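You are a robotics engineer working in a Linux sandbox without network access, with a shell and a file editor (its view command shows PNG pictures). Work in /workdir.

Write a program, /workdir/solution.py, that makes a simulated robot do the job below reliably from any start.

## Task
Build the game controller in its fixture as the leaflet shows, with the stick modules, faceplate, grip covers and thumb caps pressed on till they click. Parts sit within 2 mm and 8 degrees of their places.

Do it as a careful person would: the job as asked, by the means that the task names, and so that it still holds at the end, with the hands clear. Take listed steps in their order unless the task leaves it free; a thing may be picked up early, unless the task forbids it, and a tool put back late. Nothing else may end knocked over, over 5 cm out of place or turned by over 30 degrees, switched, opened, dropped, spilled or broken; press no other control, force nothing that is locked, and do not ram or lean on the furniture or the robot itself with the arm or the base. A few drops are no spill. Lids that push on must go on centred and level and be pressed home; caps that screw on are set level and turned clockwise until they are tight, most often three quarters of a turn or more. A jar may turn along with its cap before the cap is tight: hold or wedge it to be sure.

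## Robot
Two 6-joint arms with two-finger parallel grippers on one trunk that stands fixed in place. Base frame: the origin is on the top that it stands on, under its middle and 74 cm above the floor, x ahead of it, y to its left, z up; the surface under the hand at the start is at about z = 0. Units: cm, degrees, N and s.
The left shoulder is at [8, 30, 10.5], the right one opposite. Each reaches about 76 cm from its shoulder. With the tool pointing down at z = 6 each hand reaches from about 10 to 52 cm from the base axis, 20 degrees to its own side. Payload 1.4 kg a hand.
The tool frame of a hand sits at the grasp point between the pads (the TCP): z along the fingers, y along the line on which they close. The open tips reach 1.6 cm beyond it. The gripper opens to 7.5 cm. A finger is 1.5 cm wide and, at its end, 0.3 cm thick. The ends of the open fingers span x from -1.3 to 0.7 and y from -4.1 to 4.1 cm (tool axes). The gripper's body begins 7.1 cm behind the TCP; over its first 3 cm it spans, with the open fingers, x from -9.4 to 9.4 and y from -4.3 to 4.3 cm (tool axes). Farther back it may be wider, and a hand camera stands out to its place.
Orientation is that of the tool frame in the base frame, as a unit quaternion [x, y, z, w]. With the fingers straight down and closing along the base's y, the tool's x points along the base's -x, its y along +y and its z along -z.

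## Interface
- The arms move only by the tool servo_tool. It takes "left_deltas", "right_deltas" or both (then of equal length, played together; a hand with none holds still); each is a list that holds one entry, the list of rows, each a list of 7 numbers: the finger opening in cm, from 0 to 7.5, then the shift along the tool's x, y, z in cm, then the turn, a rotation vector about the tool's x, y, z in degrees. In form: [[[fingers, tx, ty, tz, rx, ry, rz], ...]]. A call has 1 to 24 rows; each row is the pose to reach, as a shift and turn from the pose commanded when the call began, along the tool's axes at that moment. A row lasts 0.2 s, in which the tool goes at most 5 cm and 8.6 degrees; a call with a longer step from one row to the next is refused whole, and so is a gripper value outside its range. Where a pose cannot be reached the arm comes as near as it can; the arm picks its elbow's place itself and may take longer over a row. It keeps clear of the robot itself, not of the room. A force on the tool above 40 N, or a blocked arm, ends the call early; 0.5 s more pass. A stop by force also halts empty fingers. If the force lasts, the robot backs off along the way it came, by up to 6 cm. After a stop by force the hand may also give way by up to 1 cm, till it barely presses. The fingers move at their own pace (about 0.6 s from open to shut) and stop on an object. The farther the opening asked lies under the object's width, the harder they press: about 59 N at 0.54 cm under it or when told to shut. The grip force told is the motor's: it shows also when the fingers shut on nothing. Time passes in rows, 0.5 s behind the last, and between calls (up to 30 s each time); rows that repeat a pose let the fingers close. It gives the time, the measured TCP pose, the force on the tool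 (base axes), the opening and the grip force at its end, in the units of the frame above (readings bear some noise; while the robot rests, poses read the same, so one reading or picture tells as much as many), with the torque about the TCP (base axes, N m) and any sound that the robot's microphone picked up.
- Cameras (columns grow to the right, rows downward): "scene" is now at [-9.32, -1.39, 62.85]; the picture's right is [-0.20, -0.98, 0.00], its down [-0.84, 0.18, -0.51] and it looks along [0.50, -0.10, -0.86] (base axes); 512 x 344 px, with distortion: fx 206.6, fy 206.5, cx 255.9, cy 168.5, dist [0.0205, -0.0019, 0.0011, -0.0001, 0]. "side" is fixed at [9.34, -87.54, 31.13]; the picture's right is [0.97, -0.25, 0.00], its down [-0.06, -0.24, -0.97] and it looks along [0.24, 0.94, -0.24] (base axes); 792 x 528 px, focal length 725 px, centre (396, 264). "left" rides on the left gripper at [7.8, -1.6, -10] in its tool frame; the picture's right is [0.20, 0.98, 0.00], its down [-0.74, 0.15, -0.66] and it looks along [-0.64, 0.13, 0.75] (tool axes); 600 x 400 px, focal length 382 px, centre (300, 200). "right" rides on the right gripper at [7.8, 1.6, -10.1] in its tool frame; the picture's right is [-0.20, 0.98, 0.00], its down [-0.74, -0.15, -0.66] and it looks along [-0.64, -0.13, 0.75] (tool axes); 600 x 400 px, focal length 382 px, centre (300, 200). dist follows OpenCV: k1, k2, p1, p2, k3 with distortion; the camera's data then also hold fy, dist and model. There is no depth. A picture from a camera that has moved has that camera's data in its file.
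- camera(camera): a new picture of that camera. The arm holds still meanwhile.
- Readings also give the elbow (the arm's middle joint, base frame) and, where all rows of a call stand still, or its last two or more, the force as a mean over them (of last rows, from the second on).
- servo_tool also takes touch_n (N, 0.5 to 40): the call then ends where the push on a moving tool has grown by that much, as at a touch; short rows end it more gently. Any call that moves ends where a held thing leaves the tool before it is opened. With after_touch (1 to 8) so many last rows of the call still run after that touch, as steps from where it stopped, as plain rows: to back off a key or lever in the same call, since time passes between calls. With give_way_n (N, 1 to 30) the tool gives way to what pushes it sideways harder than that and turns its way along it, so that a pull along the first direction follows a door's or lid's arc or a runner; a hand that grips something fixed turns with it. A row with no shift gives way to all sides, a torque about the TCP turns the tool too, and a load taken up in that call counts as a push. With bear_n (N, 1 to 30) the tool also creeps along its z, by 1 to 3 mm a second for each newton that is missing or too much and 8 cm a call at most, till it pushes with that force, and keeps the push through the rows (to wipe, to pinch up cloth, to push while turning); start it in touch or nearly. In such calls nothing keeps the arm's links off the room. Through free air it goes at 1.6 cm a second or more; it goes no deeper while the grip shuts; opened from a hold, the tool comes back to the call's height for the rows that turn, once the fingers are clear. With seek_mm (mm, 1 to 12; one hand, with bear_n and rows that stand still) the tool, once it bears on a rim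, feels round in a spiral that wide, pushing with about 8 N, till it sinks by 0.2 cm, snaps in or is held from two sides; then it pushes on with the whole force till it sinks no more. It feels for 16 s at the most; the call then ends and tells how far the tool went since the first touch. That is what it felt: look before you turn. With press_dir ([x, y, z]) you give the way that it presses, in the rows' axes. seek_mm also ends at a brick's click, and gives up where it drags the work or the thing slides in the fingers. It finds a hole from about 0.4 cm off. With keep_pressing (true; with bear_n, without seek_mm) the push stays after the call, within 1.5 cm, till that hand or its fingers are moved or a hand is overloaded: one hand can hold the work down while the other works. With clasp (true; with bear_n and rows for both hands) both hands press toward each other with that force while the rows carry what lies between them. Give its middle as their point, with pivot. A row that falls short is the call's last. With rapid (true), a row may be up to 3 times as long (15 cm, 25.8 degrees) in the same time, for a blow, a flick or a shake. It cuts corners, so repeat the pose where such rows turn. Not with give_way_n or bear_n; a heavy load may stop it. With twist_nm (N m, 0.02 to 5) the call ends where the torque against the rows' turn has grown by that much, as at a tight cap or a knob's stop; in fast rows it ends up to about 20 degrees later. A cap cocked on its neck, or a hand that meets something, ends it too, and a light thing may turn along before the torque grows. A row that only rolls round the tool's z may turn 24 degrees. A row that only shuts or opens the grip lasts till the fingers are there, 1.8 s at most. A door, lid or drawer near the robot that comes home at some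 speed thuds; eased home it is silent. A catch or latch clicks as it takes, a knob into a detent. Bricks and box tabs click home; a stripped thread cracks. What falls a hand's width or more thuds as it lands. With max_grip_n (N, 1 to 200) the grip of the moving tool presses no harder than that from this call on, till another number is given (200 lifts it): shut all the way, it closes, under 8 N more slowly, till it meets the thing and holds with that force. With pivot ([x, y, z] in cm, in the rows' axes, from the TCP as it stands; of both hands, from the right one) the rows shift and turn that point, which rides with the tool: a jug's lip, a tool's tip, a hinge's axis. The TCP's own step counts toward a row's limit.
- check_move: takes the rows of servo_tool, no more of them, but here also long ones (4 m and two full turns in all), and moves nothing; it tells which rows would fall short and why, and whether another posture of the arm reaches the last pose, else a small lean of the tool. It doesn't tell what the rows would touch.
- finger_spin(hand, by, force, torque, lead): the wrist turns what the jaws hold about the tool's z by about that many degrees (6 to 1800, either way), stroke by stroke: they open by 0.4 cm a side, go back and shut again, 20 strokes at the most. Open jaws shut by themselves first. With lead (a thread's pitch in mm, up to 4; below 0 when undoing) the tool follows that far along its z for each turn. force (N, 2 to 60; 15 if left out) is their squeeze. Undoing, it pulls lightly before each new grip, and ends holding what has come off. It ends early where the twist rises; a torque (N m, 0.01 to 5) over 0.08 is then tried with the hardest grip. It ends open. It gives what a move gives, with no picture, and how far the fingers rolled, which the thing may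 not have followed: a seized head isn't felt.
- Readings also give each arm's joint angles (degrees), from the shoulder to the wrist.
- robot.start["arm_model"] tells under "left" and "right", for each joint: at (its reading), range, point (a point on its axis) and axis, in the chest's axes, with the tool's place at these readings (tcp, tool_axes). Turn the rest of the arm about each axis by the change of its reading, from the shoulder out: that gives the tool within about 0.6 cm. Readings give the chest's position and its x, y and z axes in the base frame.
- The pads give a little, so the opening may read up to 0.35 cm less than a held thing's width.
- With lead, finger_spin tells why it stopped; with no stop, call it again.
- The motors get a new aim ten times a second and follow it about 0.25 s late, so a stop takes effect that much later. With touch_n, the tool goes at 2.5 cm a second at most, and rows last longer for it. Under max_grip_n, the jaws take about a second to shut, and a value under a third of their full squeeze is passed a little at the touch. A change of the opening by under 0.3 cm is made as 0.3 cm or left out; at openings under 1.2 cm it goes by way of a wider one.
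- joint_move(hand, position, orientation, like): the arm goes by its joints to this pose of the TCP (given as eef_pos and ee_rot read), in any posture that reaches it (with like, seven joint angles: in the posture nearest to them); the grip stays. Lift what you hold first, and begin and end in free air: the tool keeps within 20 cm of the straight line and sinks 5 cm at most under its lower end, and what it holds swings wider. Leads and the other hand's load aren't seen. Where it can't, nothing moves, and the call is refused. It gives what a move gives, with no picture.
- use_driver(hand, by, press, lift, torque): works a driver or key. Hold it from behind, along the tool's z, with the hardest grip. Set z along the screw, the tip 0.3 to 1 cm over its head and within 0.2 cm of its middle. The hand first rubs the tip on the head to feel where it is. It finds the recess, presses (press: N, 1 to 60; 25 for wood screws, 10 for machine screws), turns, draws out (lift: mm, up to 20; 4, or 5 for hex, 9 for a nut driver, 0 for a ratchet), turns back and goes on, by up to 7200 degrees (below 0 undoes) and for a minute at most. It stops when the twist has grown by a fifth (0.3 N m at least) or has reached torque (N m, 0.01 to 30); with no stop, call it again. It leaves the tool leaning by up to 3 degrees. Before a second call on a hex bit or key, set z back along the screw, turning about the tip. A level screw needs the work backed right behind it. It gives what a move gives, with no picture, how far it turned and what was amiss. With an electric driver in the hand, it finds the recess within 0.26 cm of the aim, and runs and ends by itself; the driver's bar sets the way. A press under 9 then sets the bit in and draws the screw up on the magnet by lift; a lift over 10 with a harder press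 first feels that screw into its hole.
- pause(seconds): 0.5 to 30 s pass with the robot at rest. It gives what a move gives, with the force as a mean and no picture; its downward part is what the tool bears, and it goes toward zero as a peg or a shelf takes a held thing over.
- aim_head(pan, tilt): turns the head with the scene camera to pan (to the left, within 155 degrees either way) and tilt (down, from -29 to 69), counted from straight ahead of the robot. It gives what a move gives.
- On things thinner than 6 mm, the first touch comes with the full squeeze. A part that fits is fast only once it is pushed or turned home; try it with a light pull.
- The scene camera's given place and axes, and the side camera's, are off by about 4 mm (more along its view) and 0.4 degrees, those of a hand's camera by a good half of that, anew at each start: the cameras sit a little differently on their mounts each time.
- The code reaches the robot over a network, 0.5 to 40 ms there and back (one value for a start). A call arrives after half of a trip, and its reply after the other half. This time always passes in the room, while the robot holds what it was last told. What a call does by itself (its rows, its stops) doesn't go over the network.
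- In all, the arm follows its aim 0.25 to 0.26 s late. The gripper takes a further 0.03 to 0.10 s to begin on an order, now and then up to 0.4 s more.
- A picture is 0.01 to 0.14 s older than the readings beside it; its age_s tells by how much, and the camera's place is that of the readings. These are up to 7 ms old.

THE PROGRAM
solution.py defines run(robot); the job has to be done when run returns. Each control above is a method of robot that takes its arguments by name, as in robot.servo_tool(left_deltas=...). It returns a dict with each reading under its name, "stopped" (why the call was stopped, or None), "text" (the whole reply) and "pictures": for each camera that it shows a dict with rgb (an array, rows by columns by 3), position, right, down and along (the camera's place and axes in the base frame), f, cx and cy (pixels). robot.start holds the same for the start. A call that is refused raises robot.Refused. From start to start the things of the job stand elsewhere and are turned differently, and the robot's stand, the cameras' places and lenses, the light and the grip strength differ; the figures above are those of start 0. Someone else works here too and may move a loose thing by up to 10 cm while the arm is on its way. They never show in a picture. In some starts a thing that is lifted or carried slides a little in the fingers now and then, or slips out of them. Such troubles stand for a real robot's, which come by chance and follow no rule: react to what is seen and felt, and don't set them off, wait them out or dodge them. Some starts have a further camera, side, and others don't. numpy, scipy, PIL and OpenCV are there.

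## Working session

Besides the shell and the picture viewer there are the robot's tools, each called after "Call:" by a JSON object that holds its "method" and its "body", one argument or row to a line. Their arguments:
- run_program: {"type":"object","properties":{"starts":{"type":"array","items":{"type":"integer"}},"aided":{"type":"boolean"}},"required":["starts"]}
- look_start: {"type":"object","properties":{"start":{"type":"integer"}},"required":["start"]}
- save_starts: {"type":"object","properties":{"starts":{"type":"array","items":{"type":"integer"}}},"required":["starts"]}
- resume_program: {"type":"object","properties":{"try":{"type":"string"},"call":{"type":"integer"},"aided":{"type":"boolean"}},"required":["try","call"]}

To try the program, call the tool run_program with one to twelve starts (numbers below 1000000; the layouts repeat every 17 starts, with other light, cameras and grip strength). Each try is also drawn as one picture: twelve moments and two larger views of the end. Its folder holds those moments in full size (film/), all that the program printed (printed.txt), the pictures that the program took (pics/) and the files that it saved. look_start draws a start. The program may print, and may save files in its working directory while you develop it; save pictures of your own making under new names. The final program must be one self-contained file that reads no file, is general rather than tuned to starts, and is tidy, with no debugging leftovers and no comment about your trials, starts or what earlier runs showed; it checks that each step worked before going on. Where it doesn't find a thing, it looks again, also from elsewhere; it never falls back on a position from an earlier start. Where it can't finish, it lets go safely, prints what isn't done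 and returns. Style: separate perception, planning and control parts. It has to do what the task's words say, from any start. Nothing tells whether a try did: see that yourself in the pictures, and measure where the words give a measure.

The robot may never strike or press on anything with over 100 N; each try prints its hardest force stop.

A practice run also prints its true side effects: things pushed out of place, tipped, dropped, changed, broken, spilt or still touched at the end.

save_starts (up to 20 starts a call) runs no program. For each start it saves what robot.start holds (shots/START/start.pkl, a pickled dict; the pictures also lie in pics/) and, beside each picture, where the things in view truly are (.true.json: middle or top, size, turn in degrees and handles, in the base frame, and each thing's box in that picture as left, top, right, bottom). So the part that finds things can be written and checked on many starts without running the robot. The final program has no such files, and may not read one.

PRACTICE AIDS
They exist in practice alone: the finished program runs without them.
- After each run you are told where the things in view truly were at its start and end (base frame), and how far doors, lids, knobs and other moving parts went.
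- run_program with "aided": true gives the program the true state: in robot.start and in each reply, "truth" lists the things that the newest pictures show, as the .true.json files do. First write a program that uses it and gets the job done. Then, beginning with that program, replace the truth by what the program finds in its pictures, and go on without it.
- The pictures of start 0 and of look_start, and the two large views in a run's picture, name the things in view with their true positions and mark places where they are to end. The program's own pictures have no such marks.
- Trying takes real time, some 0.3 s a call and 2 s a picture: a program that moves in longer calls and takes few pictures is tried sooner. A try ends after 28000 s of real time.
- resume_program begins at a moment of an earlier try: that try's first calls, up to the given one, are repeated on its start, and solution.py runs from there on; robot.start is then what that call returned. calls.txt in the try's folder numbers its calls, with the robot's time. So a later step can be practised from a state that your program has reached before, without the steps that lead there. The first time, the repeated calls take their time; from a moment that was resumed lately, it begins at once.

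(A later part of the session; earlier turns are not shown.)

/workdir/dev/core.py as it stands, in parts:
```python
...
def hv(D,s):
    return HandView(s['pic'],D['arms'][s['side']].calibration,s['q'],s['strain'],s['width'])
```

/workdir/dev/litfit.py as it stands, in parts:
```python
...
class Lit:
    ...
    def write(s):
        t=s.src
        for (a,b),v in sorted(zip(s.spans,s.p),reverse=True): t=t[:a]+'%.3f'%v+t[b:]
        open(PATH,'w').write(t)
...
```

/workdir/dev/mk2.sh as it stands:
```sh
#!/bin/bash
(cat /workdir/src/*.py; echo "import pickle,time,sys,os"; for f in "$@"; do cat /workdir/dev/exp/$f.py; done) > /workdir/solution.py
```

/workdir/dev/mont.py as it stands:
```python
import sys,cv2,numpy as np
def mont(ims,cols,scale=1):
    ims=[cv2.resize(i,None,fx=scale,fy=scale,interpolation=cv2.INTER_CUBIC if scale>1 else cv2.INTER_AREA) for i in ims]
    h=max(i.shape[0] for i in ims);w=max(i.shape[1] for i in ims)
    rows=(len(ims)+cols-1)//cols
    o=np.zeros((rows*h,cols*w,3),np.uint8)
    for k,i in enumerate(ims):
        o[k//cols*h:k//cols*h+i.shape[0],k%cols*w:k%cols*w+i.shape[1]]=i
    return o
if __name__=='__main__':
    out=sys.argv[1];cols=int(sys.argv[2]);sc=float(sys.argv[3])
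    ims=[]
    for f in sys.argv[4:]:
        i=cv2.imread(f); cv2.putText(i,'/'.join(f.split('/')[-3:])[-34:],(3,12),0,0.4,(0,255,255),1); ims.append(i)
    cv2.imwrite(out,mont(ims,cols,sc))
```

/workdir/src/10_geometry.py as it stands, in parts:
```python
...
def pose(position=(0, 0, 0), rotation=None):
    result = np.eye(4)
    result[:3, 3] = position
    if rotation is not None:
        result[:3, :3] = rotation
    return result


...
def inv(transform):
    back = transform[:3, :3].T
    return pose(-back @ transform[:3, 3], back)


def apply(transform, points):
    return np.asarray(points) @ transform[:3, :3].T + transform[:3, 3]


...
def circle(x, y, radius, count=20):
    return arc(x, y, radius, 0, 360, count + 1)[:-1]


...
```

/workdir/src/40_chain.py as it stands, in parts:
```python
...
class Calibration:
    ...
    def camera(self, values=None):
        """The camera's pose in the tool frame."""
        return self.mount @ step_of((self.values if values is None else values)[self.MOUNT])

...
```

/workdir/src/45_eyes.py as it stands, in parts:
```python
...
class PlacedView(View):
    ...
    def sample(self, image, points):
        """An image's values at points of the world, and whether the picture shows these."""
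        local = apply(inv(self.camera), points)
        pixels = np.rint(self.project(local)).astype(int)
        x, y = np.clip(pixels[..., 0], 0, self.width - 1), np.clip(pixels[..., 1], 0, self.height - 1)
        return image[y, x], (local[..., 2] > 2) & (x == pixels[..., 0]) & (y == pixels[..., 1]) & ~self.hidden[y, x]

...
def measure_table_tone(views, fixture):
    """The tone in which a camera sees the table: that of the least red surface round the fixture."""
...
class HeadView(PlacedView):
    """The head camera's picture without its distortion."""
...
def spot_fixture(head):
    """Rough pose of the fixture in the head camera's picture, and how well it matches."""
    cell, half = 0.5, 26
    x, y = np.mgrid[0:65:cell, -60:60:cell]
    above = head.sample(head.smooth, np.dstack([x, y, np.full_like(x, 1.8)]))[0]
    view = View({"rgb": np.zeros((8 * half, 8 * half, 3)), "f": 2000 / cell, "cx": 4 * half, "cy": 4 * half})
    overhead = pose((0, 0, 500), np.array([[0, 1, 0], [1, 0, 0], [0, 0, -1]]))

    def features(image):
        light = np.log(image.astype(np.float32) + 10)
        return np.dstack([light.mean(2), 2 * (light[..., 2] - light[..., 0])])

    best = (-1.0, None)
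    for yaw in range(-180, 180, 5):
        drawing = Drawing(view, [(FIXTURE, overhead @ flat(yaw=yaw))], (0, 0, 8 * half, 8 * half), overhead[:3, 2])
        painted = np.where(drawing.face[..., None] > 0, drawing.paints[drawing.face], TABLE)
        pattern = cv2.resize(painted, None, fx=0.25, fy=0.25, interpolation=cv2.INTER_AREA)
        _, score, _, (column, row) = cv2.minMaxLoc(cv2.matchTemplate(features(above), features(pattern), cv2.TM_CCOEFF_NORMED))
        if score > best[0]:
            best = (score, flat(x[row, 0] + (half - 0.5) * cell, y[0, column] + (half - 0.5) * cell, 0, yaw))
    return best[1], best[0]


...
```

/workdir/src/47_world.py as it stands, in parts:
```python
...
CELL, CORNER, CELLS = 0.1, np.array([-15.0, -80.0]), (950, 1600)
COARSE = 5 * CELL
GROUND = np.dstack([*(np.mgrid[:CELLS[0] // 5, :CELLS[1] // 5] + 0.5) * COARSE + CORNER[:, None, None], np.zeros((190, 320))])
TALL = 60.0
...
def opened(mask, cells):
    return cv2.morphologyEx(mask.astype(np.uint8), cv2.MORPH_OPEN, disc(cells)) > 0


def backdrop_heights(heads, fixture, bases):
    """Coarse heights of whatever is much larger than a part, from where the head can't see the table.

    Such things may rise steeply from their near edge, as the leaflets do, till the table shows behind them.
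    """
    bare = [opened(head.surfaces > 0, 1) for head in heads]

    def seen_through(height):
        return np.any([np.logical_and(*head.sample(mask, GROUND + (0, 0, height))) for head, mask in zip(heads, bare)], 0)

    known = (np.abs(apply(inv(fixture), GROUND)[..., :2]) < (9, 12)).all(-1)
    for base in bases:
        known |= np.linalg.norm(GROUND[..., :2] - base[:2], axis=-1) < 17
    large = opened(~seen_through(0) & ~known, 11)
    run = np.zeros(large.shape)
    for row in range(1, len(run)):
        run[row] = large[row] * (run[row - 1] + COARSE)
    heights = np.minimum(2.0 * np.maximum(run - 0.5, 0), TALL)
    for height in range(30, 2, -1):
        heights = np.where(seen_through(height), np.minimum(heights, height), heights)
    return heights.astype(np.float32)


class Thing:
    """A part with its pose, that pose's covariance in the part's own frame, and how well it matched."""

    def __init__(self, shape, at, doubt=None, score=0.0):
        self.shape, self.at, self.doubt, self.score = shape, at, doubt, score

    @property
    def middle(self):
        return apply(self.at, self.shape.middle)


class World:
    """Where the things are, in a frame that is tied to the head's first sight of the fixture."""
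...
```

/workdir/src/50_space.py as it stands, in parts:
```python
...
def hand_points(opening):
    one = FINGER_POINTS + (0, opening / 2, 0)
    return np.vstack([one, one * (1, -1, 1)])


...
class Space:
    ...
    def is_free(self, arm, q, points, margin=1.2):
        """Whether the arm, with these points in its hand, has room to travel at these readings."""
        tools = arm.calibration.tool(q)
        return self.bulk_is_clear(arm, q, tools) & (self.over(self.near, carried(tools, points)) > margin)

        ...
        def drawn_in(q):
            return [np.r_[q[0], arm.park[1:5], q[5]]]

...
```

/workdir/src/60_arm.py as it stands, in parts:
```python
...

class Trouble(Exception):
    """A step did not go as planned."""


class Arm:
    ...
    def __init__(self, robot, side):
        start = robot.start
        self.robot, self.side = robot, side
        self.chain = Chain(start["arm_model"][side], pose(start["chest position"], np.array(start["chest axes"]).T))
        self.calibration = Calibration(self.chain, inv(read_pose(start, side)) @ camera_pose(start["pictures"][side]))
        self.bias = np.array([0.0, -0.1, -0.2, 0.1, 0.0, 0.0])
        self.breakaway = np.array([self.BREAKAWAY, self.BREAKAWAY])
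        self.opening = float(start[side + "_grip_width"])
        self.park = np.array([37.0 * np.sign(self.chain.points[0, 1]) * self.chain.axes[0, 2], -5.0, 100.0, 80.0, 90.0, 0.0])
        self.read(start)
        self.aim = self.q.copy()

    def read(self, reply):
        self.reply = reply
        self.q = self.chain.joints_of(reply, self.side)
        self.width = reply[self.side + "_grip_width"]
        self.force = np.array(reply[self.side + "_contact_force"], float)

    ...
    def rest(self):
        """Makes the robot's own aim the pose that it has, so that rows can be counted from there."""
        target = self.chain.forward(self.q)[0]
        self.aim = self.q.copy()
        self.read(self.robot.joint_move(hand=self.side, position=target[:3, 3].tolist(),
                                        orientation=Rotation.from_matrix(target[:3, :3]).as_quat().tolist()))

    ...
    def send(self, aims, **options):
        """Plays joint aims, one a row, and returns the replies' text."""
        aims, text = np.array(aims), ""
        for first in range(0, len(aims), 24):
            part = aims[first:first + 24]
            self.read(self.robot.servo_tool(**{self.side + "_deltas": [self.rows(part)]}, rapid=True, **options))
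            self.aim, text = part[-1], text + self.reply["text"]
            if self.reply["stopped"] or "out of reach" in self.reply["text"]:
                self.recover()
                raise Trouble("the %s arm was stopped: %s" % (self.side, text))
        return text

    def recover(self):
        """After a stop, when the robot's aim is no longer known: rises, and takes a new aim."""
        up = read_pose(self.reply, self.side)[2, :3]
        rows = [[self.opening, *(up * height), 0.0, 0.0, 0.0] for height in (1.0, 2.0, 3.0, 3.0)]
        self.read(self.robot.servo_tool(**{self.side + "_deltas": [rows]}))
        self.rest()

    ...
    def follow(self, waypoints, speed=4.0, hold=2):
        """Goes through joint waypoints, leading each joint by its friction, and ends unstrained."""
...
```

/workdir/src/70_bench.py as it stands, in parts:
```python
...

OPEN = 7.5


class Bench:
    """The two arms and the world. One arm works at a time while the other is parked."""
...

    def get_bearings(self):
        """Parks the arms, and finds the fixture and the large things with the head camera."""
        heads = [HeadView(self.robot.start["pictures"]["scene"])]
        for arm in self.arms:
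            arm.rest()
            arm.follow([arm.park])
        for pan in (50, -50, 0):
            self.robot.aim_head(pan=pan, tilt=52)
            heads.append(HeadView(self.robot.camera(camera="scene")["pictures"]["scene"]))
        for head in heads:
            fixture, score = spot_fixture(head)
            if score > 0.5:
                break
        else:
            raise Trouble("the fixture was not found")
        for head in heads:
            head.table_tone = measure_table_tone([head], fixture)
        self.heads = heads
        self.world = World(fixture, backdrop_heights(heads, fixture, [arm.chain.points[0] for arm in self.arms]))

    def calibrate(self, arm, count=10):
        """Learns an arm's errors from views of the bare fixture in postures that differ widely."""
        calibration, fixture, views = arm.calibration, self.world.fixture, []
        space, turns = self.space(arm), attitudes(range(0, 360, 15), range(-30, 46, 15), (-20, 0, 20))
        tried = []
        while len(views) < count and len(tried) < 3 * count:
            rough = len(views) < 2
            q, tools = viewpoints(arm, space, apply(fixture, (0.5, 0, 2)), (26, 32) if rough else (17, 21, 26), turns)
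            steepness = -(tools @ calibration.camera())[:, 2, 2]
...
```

Call:
{"method": "run_program", "body": {
  "starts": [19,25,32]
}}

```text
start 19: the program crashed; ended at 5 s after 4 calls; force stops 0; side effects: none; picture: runs/016_start19/film.png
truly, at the start (base frame, cm): battery pack middle [13.1, 6.0, 0.5], turned 175.0 degrees; main circuit board middle [41.6, 7.2, 1.8], turned -90.0 degrees; rumble motor middle [19.3, 8.5, 0.7], turned -59.0 degrees; shoulder button middle [17.0, -20.3, 0.8], turned 124.0 degrees; rumble motor middle [41.0, 20.2, 0.7], turned -75.0 degrees; shoulder button middle [48.3, -1.7, 0.8], turned -51.0 degrees; yellow face button middle [43.2, -15.1, 0.9], turned -99.0 degrees; red face button middle [26.2, -47.5, 1.3], turned 12.0 degrees; blue face button middle [15.3, -41.9, 0.9], turned 74.0 degrees; green face button middle [31.2, -42.7, 1.3], turned 89.0 degrees; direction pad middle [46.7, -9.3, 1.0], turned -107.0 degrees; centre button middle [15.9, -51.2, 0.8], turned 99.0 degrees; white faceplate middle [40.9, -39.2, 1.5], turned -90.0 degrees; orange stick module middle [62.1, -1.1, 1.1], turned 152.0 degrees; orange thumb cap middle [20.8, -8.0, 0.9], turned -170.0 degrees; left grip cover middle [26.4, -0.2, 1.4], turned 37.0 degrees
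truly, at the end (base frame, cm): battery pack middle [13.1, 6.0, 0.5], turned 175.0 degrees; main circuit board middle [41.6, 7.2, 1.8], turned -90.0 degrees; rumble motor middle [19.3, 8.5, 0.7], turned -59.0 degrees; shoulder button middle [17.0, -20.3, 0.8], turned 124.0 degrees; rumble motor middle [41.0, 20.2, 0.7], turned -75.0 degrees; shoulder button middle [48.3, -1.7, 0.8], turned -51.0 degrees; yellow face button middle [43.2, -15.1, 0.9], turned -99.0 degrees; red face button middle [26.2, -47.5, 1.3], turned 12.0 degrees; blue face button middle [15.3, -41.9, 0.9], turned 74.0 degrees; green face button middle [31.2, -42.7, 1.3], turned 89.0 degrees; direction pad middle [46.7, -9.3, 1.0], turned -107.0 degrees; centre button middle [15.9, -51.2, 0.8], turned 99.0 degrees; white faceplate middle [40.9, -39.2, 1.5], turned -90.0 degrees; orange stick module middle [62.1, -1.1, 1.1], turned 152.0 degrees; orange thumb cap middle [20.8, -8.0, 0.9], turned -170.0 degrees; left grip cover middle [26.4, -0.2, 1.4], turned 37.0 degrees
e_s: 2.8
left_eef_pos: [31.64,  ..  8 (left hand): the arm was blocked (forearm on something outside); the commanded pose is now the measured one
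Traceback (most recent call last):
  File "solution.py", line 1438, in run
    b.get_bearings()
    ~~~~~~~~~~~~~~^^
  File "solution.py", line 1359, in get_bearings
    arm.follow([arm.park])
    ~~~~~~~~~~^^^^^^^^^^^^
  File "solution.py", line 1310, in follow
    self.send(aims + aims[-1:] * hold + [q + self.bias])
    ~~~~~~~~~^^^^^^^^^^^^^^^^^^^^^^^^^^^^^^^^^^^^^^^^^^^
  File "solution.py", line 1283, in send
    raise Trouble("the %s arm was stopped: %s" % (self.side, text))
<run_path>.Trouble: the left arm was stopped: time_s: 2.8
left_eef_pos: [31.64, 36.67, 15.57]
left_ee_rot: [-0.119, 0.989, -0.07, 0.053]
left_contact_force: [1.5, -4.6, -2.3]
left_ft_torque: [0.17, 0.14, -0.46]
left_grip_width: 7.45
left_grasp_force: 0.1
left_joint angles: [-19.4, 4.3, 0.0, 93.0, 78.5, 80.9, -5.3]
left_elbow: [9.7, 31.29, 36.8]
right_eef_pos: [39.89, -29.42, 12.49]
right_ee_rot: [0.002, 1.0, 0.005, -0.003]
right_contact_force: [-0.1, 0.3, -0.1]
right_ft_torque: [-0.04, 0.02, -0.01]
right_grip_width: 7.5
right_grasp_force: 0.2
right_joint angles: [0.5, 25.3, 0.0, 73.6, 81.4, 89.4, 0.7]
right_elbow: [19.3, -29.91, 34.42]
left joints allow a turn about the tool's z of: [120.0, -130.0]
the left forearm leant on something, up to 25 N
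chest position: [0.0, 0.02, 10.5]
chest axes: [[1.0, 0.0007, 0.0], [-0.0007, 1.0, 0.0], [0.0, 0.0, 1.0]]
head pan, tilt: [-18.5, 60.6]
stops so far: 1
stopped in row 8 (left hand): the arm was blocked (forearm on something outside); the commanded pose is now the measured one

During handling of the above exception, another exception occurred:

Traceback (most recent call last):
  File "solution.py", line 1445, in run
    pickle.dump(dict(S=[packed(v) for v in V],C=[packed(v) for v in b.views],heads=[dict(rgb=h.rgb,f=h.f,centre=h.centre,camera=h.camera) for h in b.heads],fixture=b.world.fixture,backdrop=b.world.backdrop,start=dict(robot.start),cal=cals(b)),open('D.pkl','wb'))
                                                                                                                                                   ^^^^^^^
AttributeError: 'Bench' object has no attribute 'heads'

start 25: the program ran to its end; ended at 209 s after 103 calls; force stops 0; side effects: none; picture: runs/016_start25/film.png
truly, at the start (base frame, cm): battery pack middle [36.2, 15.2, 0.5], turned 178.0 degrees; main circuit board middle [36.6, 32.2, 1.8], turned -90.0 degrees; rumble motor middle [42.5, 16.6, 0.7], turned -51.0 degrees; shoulder button middle [31.1, 20.9, 0.8], turned 110.0 degrees; rumble motor middle [10.2, 15.8, 0.7], turned 101.0 degrees; shoulder button middle [44.9, 23.8, 0.8], turned -5.0 degrees; yellow face button middle [38.6, 4.7, 0.9], turned -142.0 degrees; red face button middle [7.5, 1.4, 0.9], turned 96.0 degrees; blue face button middle [26.8, -19.9, 1.3], turned -176.0 degrees; green face button middle [16.1, -20.6, 0.9], turned 136.0 degrees; direction pad middle [19.4, -9.7, 1.4], turned 22.0 degrees; centre button middle [26.2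, -3.4, 0.8], turned 16.0 degrees; white faceplate middle [35.9, -14.2, 1.5], turned -90.0 degrees; orange stick module middle [12.8, 26.1, 1.1], turned -9.0 degrees; orange thumb cap middle [12.9, -7.1, 0.9], turned 124.0 degrees; left grip cover middle [48.6, 37.2, 1.0], turned 73.0 degrees
truly, at the end (base frame, cm): battery pack middle [36.2, 15.2, 0.5], turned 178.0 degrees; main circuit board middle [36.6, 32.2, 1.8], turned -90.0 degrees; rumble motor middle [42.5, 16.6, 0.7], turned -51.0 degrees; shoulder button middle [31.1, 20.9, 0.8], turned 110.0 degrees; rumble motor middle [10.2, 15.8, 0.7], turned 101.0 degrees; shoulder button middle [44.9, 23.8, 0.8], turned -5.0 degrees; yellow face button middle [38.6, 4.7, 0.9], turned -142.0 degrees; red face button middle [7.5, 1.4, 0.9], turned 96.0 degrees; blue face button middle [26.8, -19.9, 1.3], turned -176.0 degrees; green face button middle [16.1, -20.6, 0.9], turned 136.0 degrees; direction pad middle [19.4, -9.7, 1.4], turned 22.0 degrees; centre button middle [26.2, -3.4, 0.8], turned 16.0 degrees; white faceplate middle [35.9, -14.2, 1.5], turned -90.0 degrees; orange stick module middle [12.8, 26.1, 1.1], turned -9.0 degrees; orange thumb cap middle [12.9, -7.1, 0.9], turned 124.0 degrees; left grip cover middle [48.6, 37.2, 1.0], turned 73.0 degrees
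19 42 67 [10, 10]

start 32: the program ran to its end; ended at 182 s after 96 calls; force stops 0; side effects: none; picture: runs/016_start32/film.png
truly, at the start (base frame, cm): battery pack middle [45.6, 22.7, 0.5], turned 120.0 degrees; main circuit board middle [43.6, 46.1, 1.8], turned -94.0 degrees; rumble motor middle [16.6, 38.2, 0.7], turned 22.0 degrees; shoulder button middle [18.7, 53.4, 0.8], turned -140.0 degrees; rumble motor middle [46.6, 30.3, 0.7], turned 171.0 degrees; shoulder button middle [20.9, 33.3, 0.8], turned -124.0 degrees; yellow face button middle [39.1, 20.9, 0.9], turned -97.0 degrees; red face button middle [49.9, 14.5, 0.9], turned -153.0 degrees; blue face button middle [32.3, -2.7, 1.3], turned 57.0 degrees; green face button middle [13.1, 3.5, 0.9], turned -61.0 degrees; direction pad middle [18.8, 17.0, 1.0], turned -102.0 degrees; centre button middle [45.6, 12.8, 0.8], turned -29.0 degrees; white faceplate middle [41.7, -0.8, 1.5], turned -91.0 degrees; orange stick module middle [7.6, 48.0, 1.1], turned 25.0 degrees; orange thumb cap middle [18.2, 23.1, 0.9], turned -88.0 degrees; left grip cover middle [41.4, 64.3, 1.0], turned -62.0 degrees
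truly, at the end (base frame, cm): battery pack middle [45.6, 22.7, 0.5], turned 120.0 degrees; main circuit board middle [43.6, 46.1, 1.8], turned -94.0 degrees; rumble motor middle [16.6, 38.2, 0.7], turned 22.0 degrees; shoulder button middle [18.7, 53.4, 0.8], turned -140.0 degrees; rumble motor middle [46.6, 30.3, 0.7], turned 171.0 degrees; shoulder button middle [20.9, 33.3, 0.8], turned -124.0 degrees; yellow face button middle [39.1, 20.9, 0.9], turned -97.0 degrees; red face button middle [49.9, 14.5, 0.9], turned -153.0 degrees; blue face button middle [32.3, -2.7, 1.3], turned 57.0 degrees; green face button middle [13.1, 3.5, 0.9], turned -61.0 degrees; direction pad middle [18.8, 17.0, 1.0], turned -102.0 degrees; centre button middle [45.6, 12.8, 0.8], turned -29.0 degrees; white faceplate middle [41.7, -0.8, 1.5], turned -91.0 degrees; orange stick module middle [7.6, 48.0, 1.1], turned 25.0 degrees; orange thumb cap middle [18.2, 23.1, 0.9], turned -88.0 degrees; left grip cover middle [41.4, 64.3, 1.0], turned -62.0 degrees
18 38 60 [10, 10]
```

```bash
cd /workdir/dev; cat > t.py <<'E'
from core import *
ims=[]
for s in(2,1,5,7,16,0):
    ims.append(cv2.imread(f'/workdir/shots/{s}/pics/000_scene.png'))
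cv2.imwrite('v/a.png',mont(ims,3,.8))
E
python3 t.py; ls /workdir/runs/016_start19/film
```

```text
00_0s.png
01_0s.png
02_0s.png
03_0s.png
04_0s.png
05_0s.png
06_5s.png
07_5s.png
08_5s.png
09_5s.png
10_5s.png
11_5s.png
```

View /workdir/dev/v/a.png

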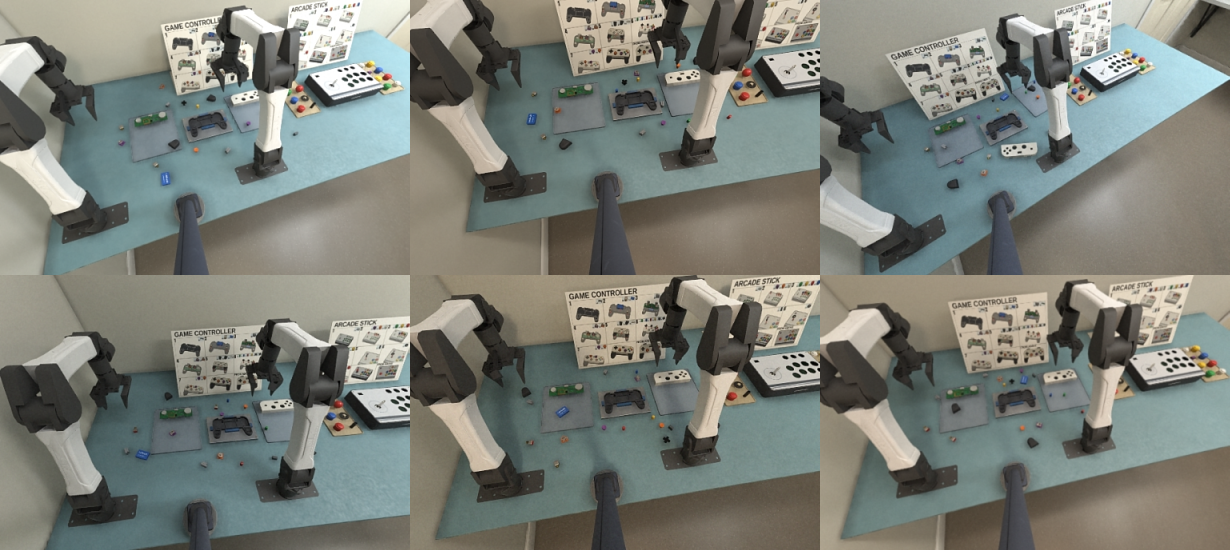

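```bash
cd /workdir; python3 - <<'E'
p='src/47_world.py';t=open(p).read()
a=t.index('def backdrop_heights');b=t.index('class Thing')
t=t[:a]+'''def backdrop_heights(heads, fixture, bases):
    """Coarse heights of whatever is much larger than a part, from where the head can't see the table.

    Such things may rise steeply from their near edge, as the leaflets do, till the table shows behind
    them. Beyond the table's sides and far edge there may be walls.
    """
    bare = [opened(head.surfaces > 0, 1) for head in heads]

    def seen_through(height):
        return np.any([np.logical_and(*head.sample(mask, GROUND + (0, 0, height))) for head, mask in zip(heads, bare)], 0)

    known = seen_through(0)
    _, patches, stats, _ = cv2.connectedComponentsWithStats(opened(known, 3).astype(np.uint8))
    cells = cv2.findNonZero(((stats[patches, cv2.CC_STAT_AREA] > 400) & (patches > 0)).astype(np.uint8))
    table = cv2.fillConvexPoly(np.zeros(known.shape, np.uint8), cv2.convexHull(np.vstack([cells, cells * np.int32((1, 0))])), 1) > 0
    known |= (np.abs(apply(inv(fixture), GROUND)[..., :2]) < (9, 12)).all(-1) | (GROUND[..., 0] < 2)
    for base in bases:
        known |= np.linalg.norm(GROUND[..., :2] - base[:2], axis=-1) < 17
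    large = opened(~known, 11)
    run = np.zeros(large.shape)
    for row in range(1, len(run)):
        run[row] = large[row] * (run[row - 1] + COARSE)
    heights = np.minimum(2.0 * np.maximum(run - 0.5, 0), TALL)
    for height in range(30, 2, -1):
        heights = np.where(seen_through(height), np.minimum(heights, height), heights)
    return np.where(table, heights, TALL).astype(np.float32)


'''+t[b:]
open(p,'w').write(t)
p='src/70_bench.py';t=open(p).read()
a=t.index('    def get_bearings');b=t.index('    def calibrate')
t=t[:a]+'''    def get_bearings(self):
        """Finds the fixture and the large things with the head camera, looking past the arms, and parks these."""
        heads = [HeadView(self.robot.start["pictures"]["scene"])]
        for arm in self.arms:
            arm.rest()
        for outward, pans in ((-25, (35, -35)), (0, (-35, 35, 0))):
            for arm in self.arms:
                arm.follow([arm.drawn_in(outward)])
            for pan in pans:
                self.robot.aim_head(pan=pan, tilt=52)
                heads.append(HeadView(self.robot.camera(camera="scene")["pictures"]["scene"]))
        score, fixture = max((spot_fixture(head) for head in (heads[0], *heads[-3:])), key=lambda found: found[0])
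        if score < 0.4:
            raise Trouble("the fixture was not found")
        tone = measure_table_tone(heads, fixture)
        for head in heads:
            head.table_tone = tone
        self.heads = heads
        self.world = World(fixture, backdrop_heights(heads, fixture, [arm.chain.points[0] for arm in self.arms]))
        for arm in self.arms:
            space = self.space(arm)
            for outward in range(5, 45, 5):
                if not space.is_free(arm, arm.drawn_in(outward + 5), hand_points(OPEN)):
                    break
                arm.park = arm.drawn_in(outward)
            arm.follow([arm.park])

'''+t[b:]
open(p,'w').write(t)
p='src/45_eyes.py';t=open(p).read()
t=t.replace("    return best[1], best[0]\n","    return best\n").replace('''"""Rough pose of the fixture in the head camera's picture, and how well it matches."""''','''"""How well the fixture matches the head camera's picture at its likeliest pose, and that pose."""''')
open(p,'w').write(t)
p='src/60_arm.py';t=open(p).read()
t=t.replace('''        self.park = np.array([37.0 * np.sign(self.chain.points[0, 1]) * self.chain.axes[0, 2], -5.0, 100.0, 80.0, 90.0, 0.0])
''','''        self.park = self.drawn_in(0)
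''').replace('''    def read(self, reply):''','''    def drawn_in(self, outward):
        """Readings with the hand raised near the base, which is turned outward by an angle."""
        return np.array([outward * np.sign(self.chain.points[0, 1]) * self.chain.axes[0, 2], -5.0, 100.0, 80.0, 90.0, 0.0])

    def read(self, reply):''').replace('''                self.recover()
                raise Trouble("the %s arm was stopped: %s" % (self.side, text))''','''                reason = self.reply["stopped"] or "out of reach"
                self.recover()
                raise Trouble("the %s arm was stopped: %s" % (self.side, reason))''')
open(p,'w').write(t)
E
dev/mk2.sh x e11; python3 -c "import solution"
```

```text
(no output)
```

Call:
{"method": "run_program", "body": {
  "starts": [19,31]
}}

```text
start 19: the program ran to its end; ended at 218 s after 106 calls; force stops 0; side effects: none; picture: runs/017_start19/film.png
truly, at the start (base frame, cm): battery pack middle [13.1, 6.0, 0.5], turned 175.0 degrees; main circuit board middle [41.6, 7.2, 1.8], turned -90.0 degrees; rumble motor middle [19.3, 8.5, 0.7], turned -59.0 degrees; shoulder button middle [17.0, -20.3, 0.8], turned 124.0 degrees; rumble motor middle [41.0, 20.2, 0.7], turned -75.0 degrees; shoulder button middle [48.3, -1.7, 0.8], turned -51.0 degrees; yellow face button middle [43.2, -15.1, 0.9], turned -99.0 degrees; red face button middle [26.2, -47.5, 1.3], turned 12.0 degrees; blue face button middle [15.3, -41.9, 0.9], turned 74.0 degrees; green face button middle [31.2, -42.7, 1.3], turned 89.0 degrees; direction pad middle [46.7, -9.3, 1.0], turned -107.0 degrees; centre button middle [15.9, -51.2, 0.8], turned 99.0 degrees; white faceplate middle [40.9, -39.2, 1.5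], turned -90.0 degrees; orange stick module middle [62.1, -1.1, 1.1], turned 152.0 degrees; orange thumb cap middle [20.8, -8.0, 0.9], turned -170.0 degrees; left grip cover middle [26.4, -0.2, 1.4], turned 37.0 degrees
truly, at the end (base frame, cm): battery pack middle [13.1, 6.0, 0.5], turned 175.0 degrees; main circuit board middle [41.6, 7.2, 1.8], turned -90.0 degrees; rumble motor middle [19.3, 8.5, 0.7], turned -59.0 degrees; shoulder button middle [17.0, -20.3, 0.8], turned 124.0 degrees; rumble motor middle [41.0, 20.2, 0.7], turned -75.0 degrees; shoulder button middle [48.3, -1.7, 0.8], turned -51.0 degrees; yellow face button middle [43.2, -15.1, 0.9], turned -99.0 degrees; red face button middle [26.2, -47.5, 1.3], turned 12.0 degrees; blue face button middle [15.3, -41.9, 0.9], turned 74.0 degrees; green face button middle [31.2, -42.7, 1.3], turned 89.0 degrees; direction pad middle [46.7, -9.3, 1.0], turned -107.0 degrees; centre button middle [15.9, -51.2, 0.8], turned 99.0 degrees; white faceplate middle [40.9, -39.2, 1.5], turned -90.0 degrees; orange stick module middle [62.1, -1.1, 1.1], turned 152.0 degrees; orange thumb cap middle [20.8, -8.0, 0.9], turned -170.0 degrees; left grip cover middle [26.4, -0.2, 1.4], turned 37.0 degrees
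17 52 74 [10, 10]

start 31: the program crashed; ended at 2 s after 3 calls; force stops 0; side effects: none; picture: runs/017_start31/film.png
truly, at the start (base frame, cm): battery pack middle [17.4, 2.8, 0.5], turned 34.0 degrees; main circuit board middle [41.6, 17.2, 1.8], turned -90.0 degrees; rumble motor middle [26.8, 15.5, 1.1], turned 143.0 degrees; shoulder button middle [34.1, 19.0, 1.2], turned -167.0 degrees; rumble motor middle [49.9, 27.0, 0.7], turned 119.0 degrees; shoulder button middle [49.1, 7.1, 0.8], turned -71.0 degrees; yellow face button middle [12.4, -11.0, 0.9], turned -73.0 degrees; red face button middle [40.4, -42.7, 0.9], turned -158.0 degrees; blue face button middle [47.7, -4.7, 0.9], turned 123.0 degrees; green face button middle [22.7, -10.6, 0.9], turned 63.0 degrees; direction pad middle [22.8, -31.3, 1.0], turned 179.0 degrees; centre button middle [26.2, -29.6, 1.2], turned -76.0 degrees; white faceplate middle [35.8, -30.7, 1.5], turned 55.0 degrees; orange stick module middle [19.4, -3.6, 1.1], turned -164.0 degrees; orange thumb cap middle [23.6, -17.2, 0.9], turned -73.0 degrees; left grip cover middle [47.5, 1.5, 1.0], turned -124.0 degrees
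truly, at the end (base frame, cm): battery pack middle [17.4, 2.8, 0.5], turned 34.0 degrees; main circuit board middle [41.6, 17.2, 1.8], turned -90.0 degrees; rumble motor middle [26.8, 15.5, 1.1], turned 143.0 degrees; shoulder button middle [34.1, 19.0, 1.2], turned -167.0 degrees; rumble motor middle [49.9, 27.0, 0.7], turned 119.0 degrees; shoulder button middle [49.1, 7.1, 0.8], turned -71.0 degrees; yellow face button middle [12.4, -11.0, 0.9], turned -73.0 degrees; red face button middle [40.4, -42.7, 0.9], turned -158.0 degrees; blue face button middle [47.7, -4.7, 0.9], turned 123.0 degrees; green face button middle [22.7, -10.6, 0.9], turned 63.0 degrees; direction pad middle [22.8, -31.3, 1.0], turned 179.0 degrees; centre button middle [26.2, -29.6, 1.2], turned -76.0 degrees; white faceplate middle [35.8, -30.7, 1.5], turned 55.0 degrees; orange stick module middle [19.4, -3.6, 1.1], turned -164.0 degrees; orange thumb cap middle [23.6, -17.2, 0.9], turned -73.0 degrees; left grip cover middle [47.5, 1.5, 1.0], turned -124.0 degrees
Traceback (most recent call last):
  File "solution.py", line 1455, in run
    b.get_bearings()
    ~~~~~~~~~~~~~~^^
  File "solution.py", line 1371, in get_bearings
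    arm.follow([arm.drawn_in(outward)])
    ~~~~~~~~~~^^^^^^^^^^^^^^^^^^^^^^^^^
  File "solution.py", line 1320, in follow
    self.send(aims + aims[-1:] * hold + [q + self.bias])
    ~~~~~~~~~^^^^^^^^^^^^^^^^^^^^^^^^^^^^^^^^^^^^^^^^^^^
  File "solution.py", line 1288, in send
    self.read(self.robot.servo_tool(**{self.side + "_deltas": [self.rows(part)]}, rapid=True, **options))
              ~~~~~~~~~~~~~~~~~~~~~^^^^^^^^^^^^^^^^^^^^^^^^^^^^^^^^^^^^^^^^^^^^^^^^^^^^^^^^^^^^^^^^^^^^^
Refused: 7.51 is not a number from 0 to 7.5

During handling of the above exception, another exception occurred:

Traceback (most recent call last):
  File "solution.py", line 1462, in run
    pickle.dump(dict(S=[packed(v) for v in V],C=[packed(v) for v in b.views],heads=[dict(rgb=h.rgb,f=h.f,centre=h.centre,camera=h.camera) for h in b.heads],fixture=b.world.fixture,backdrop=b.world.backdrop,start=dict(robot.start),cal=cals(b)),open('D.pkl','wb'))
                                                                                                                                                   ^^^^^^^
AttributeError: 'Bench' object has no attribute 'heads'
```

```bash
cd /workdir; python3 - <<'E'
p='src/60_arm.py';t=open(p).read()
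t=t.replace('self.opening = float(start[side + "_grip_width"])','self.opening = OPEN').replace('class Trouble(Exception):','OPEN = 7.5\n\n\nclass Trouble(Exception):').replace('=\n\n\nOPEN','=\n\nOPEN')
open(p,'w').write(t)
p='src/70_bench.py';t=open(p).read()
t=t.replace('OPEN = 7.5\n\n\n','\n')
open(p,'w').write(t)
t=open('dev/core.py').read()
t+='''
def load(r):
    D=pickle.load(open(f'/workdir/runs/{r}/D.pkl','rb'))
    class R: start=D['start']
    b=Bench(R);D['arms']={a.side:a for a in b.arms}
    for h,a in D['arms'].items(): c=a.calibration;c.values,c.mount,c.sightings,c.table_tone=D['cal'][h]
    b.world=World(D['fixture'],D['backdrop']);b.D=D
    b.V=[hv(D,s) for s in D['S']];b.views=[hv(D,s) for s in D['C']]
    return b
def mosaic(V,cell=.2,z=.4,box=(0,70,-75,75)):
    x,y=np.mgrid[box[0]:box[1]:cell,box[2]:box[3]:cell];P=np.dstack([x,y,0*x+z]);o=np.zeros(x.shape+(3,),np.uint8);best=np.zeros(x.shape)
    for v in V:
        c,ok=v.sample(v.rgb,P);d=v.camera[:3,3]-P;q=ok*d[...,2]/(d**2).sum(-1);k=q>best;o[k]=c[k][:,::-1];best[k]=q[k]
    return o
'''
open('dev/core.py','w').write(t)
E
cd dev; cat > t.py <<'E'
from core import *
b=load('017_start19');o=mosaic(b.V,.25,box=(-15,80,-80,80))
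h=cv2.applyColorMap(np.clip(b.world.backdrop*8,0,255).astype(np.uint8),cv2.COLORMAP_JET)
for v in b.V: c=((v.camera[:2,3]-CORNER)/.25).astype(int);cv2.circle(o,(int(c[1]),int(c[0])),3,(0,255,255),-1)
cv2.imwrite('v/a.png',mont([o[::-1,::-1],cv2.resize(h,None,fx=2,fy=2,interpolation=0)[::-1,::-1]],2))
E
python3 t.py
```

```text
(no output)
```

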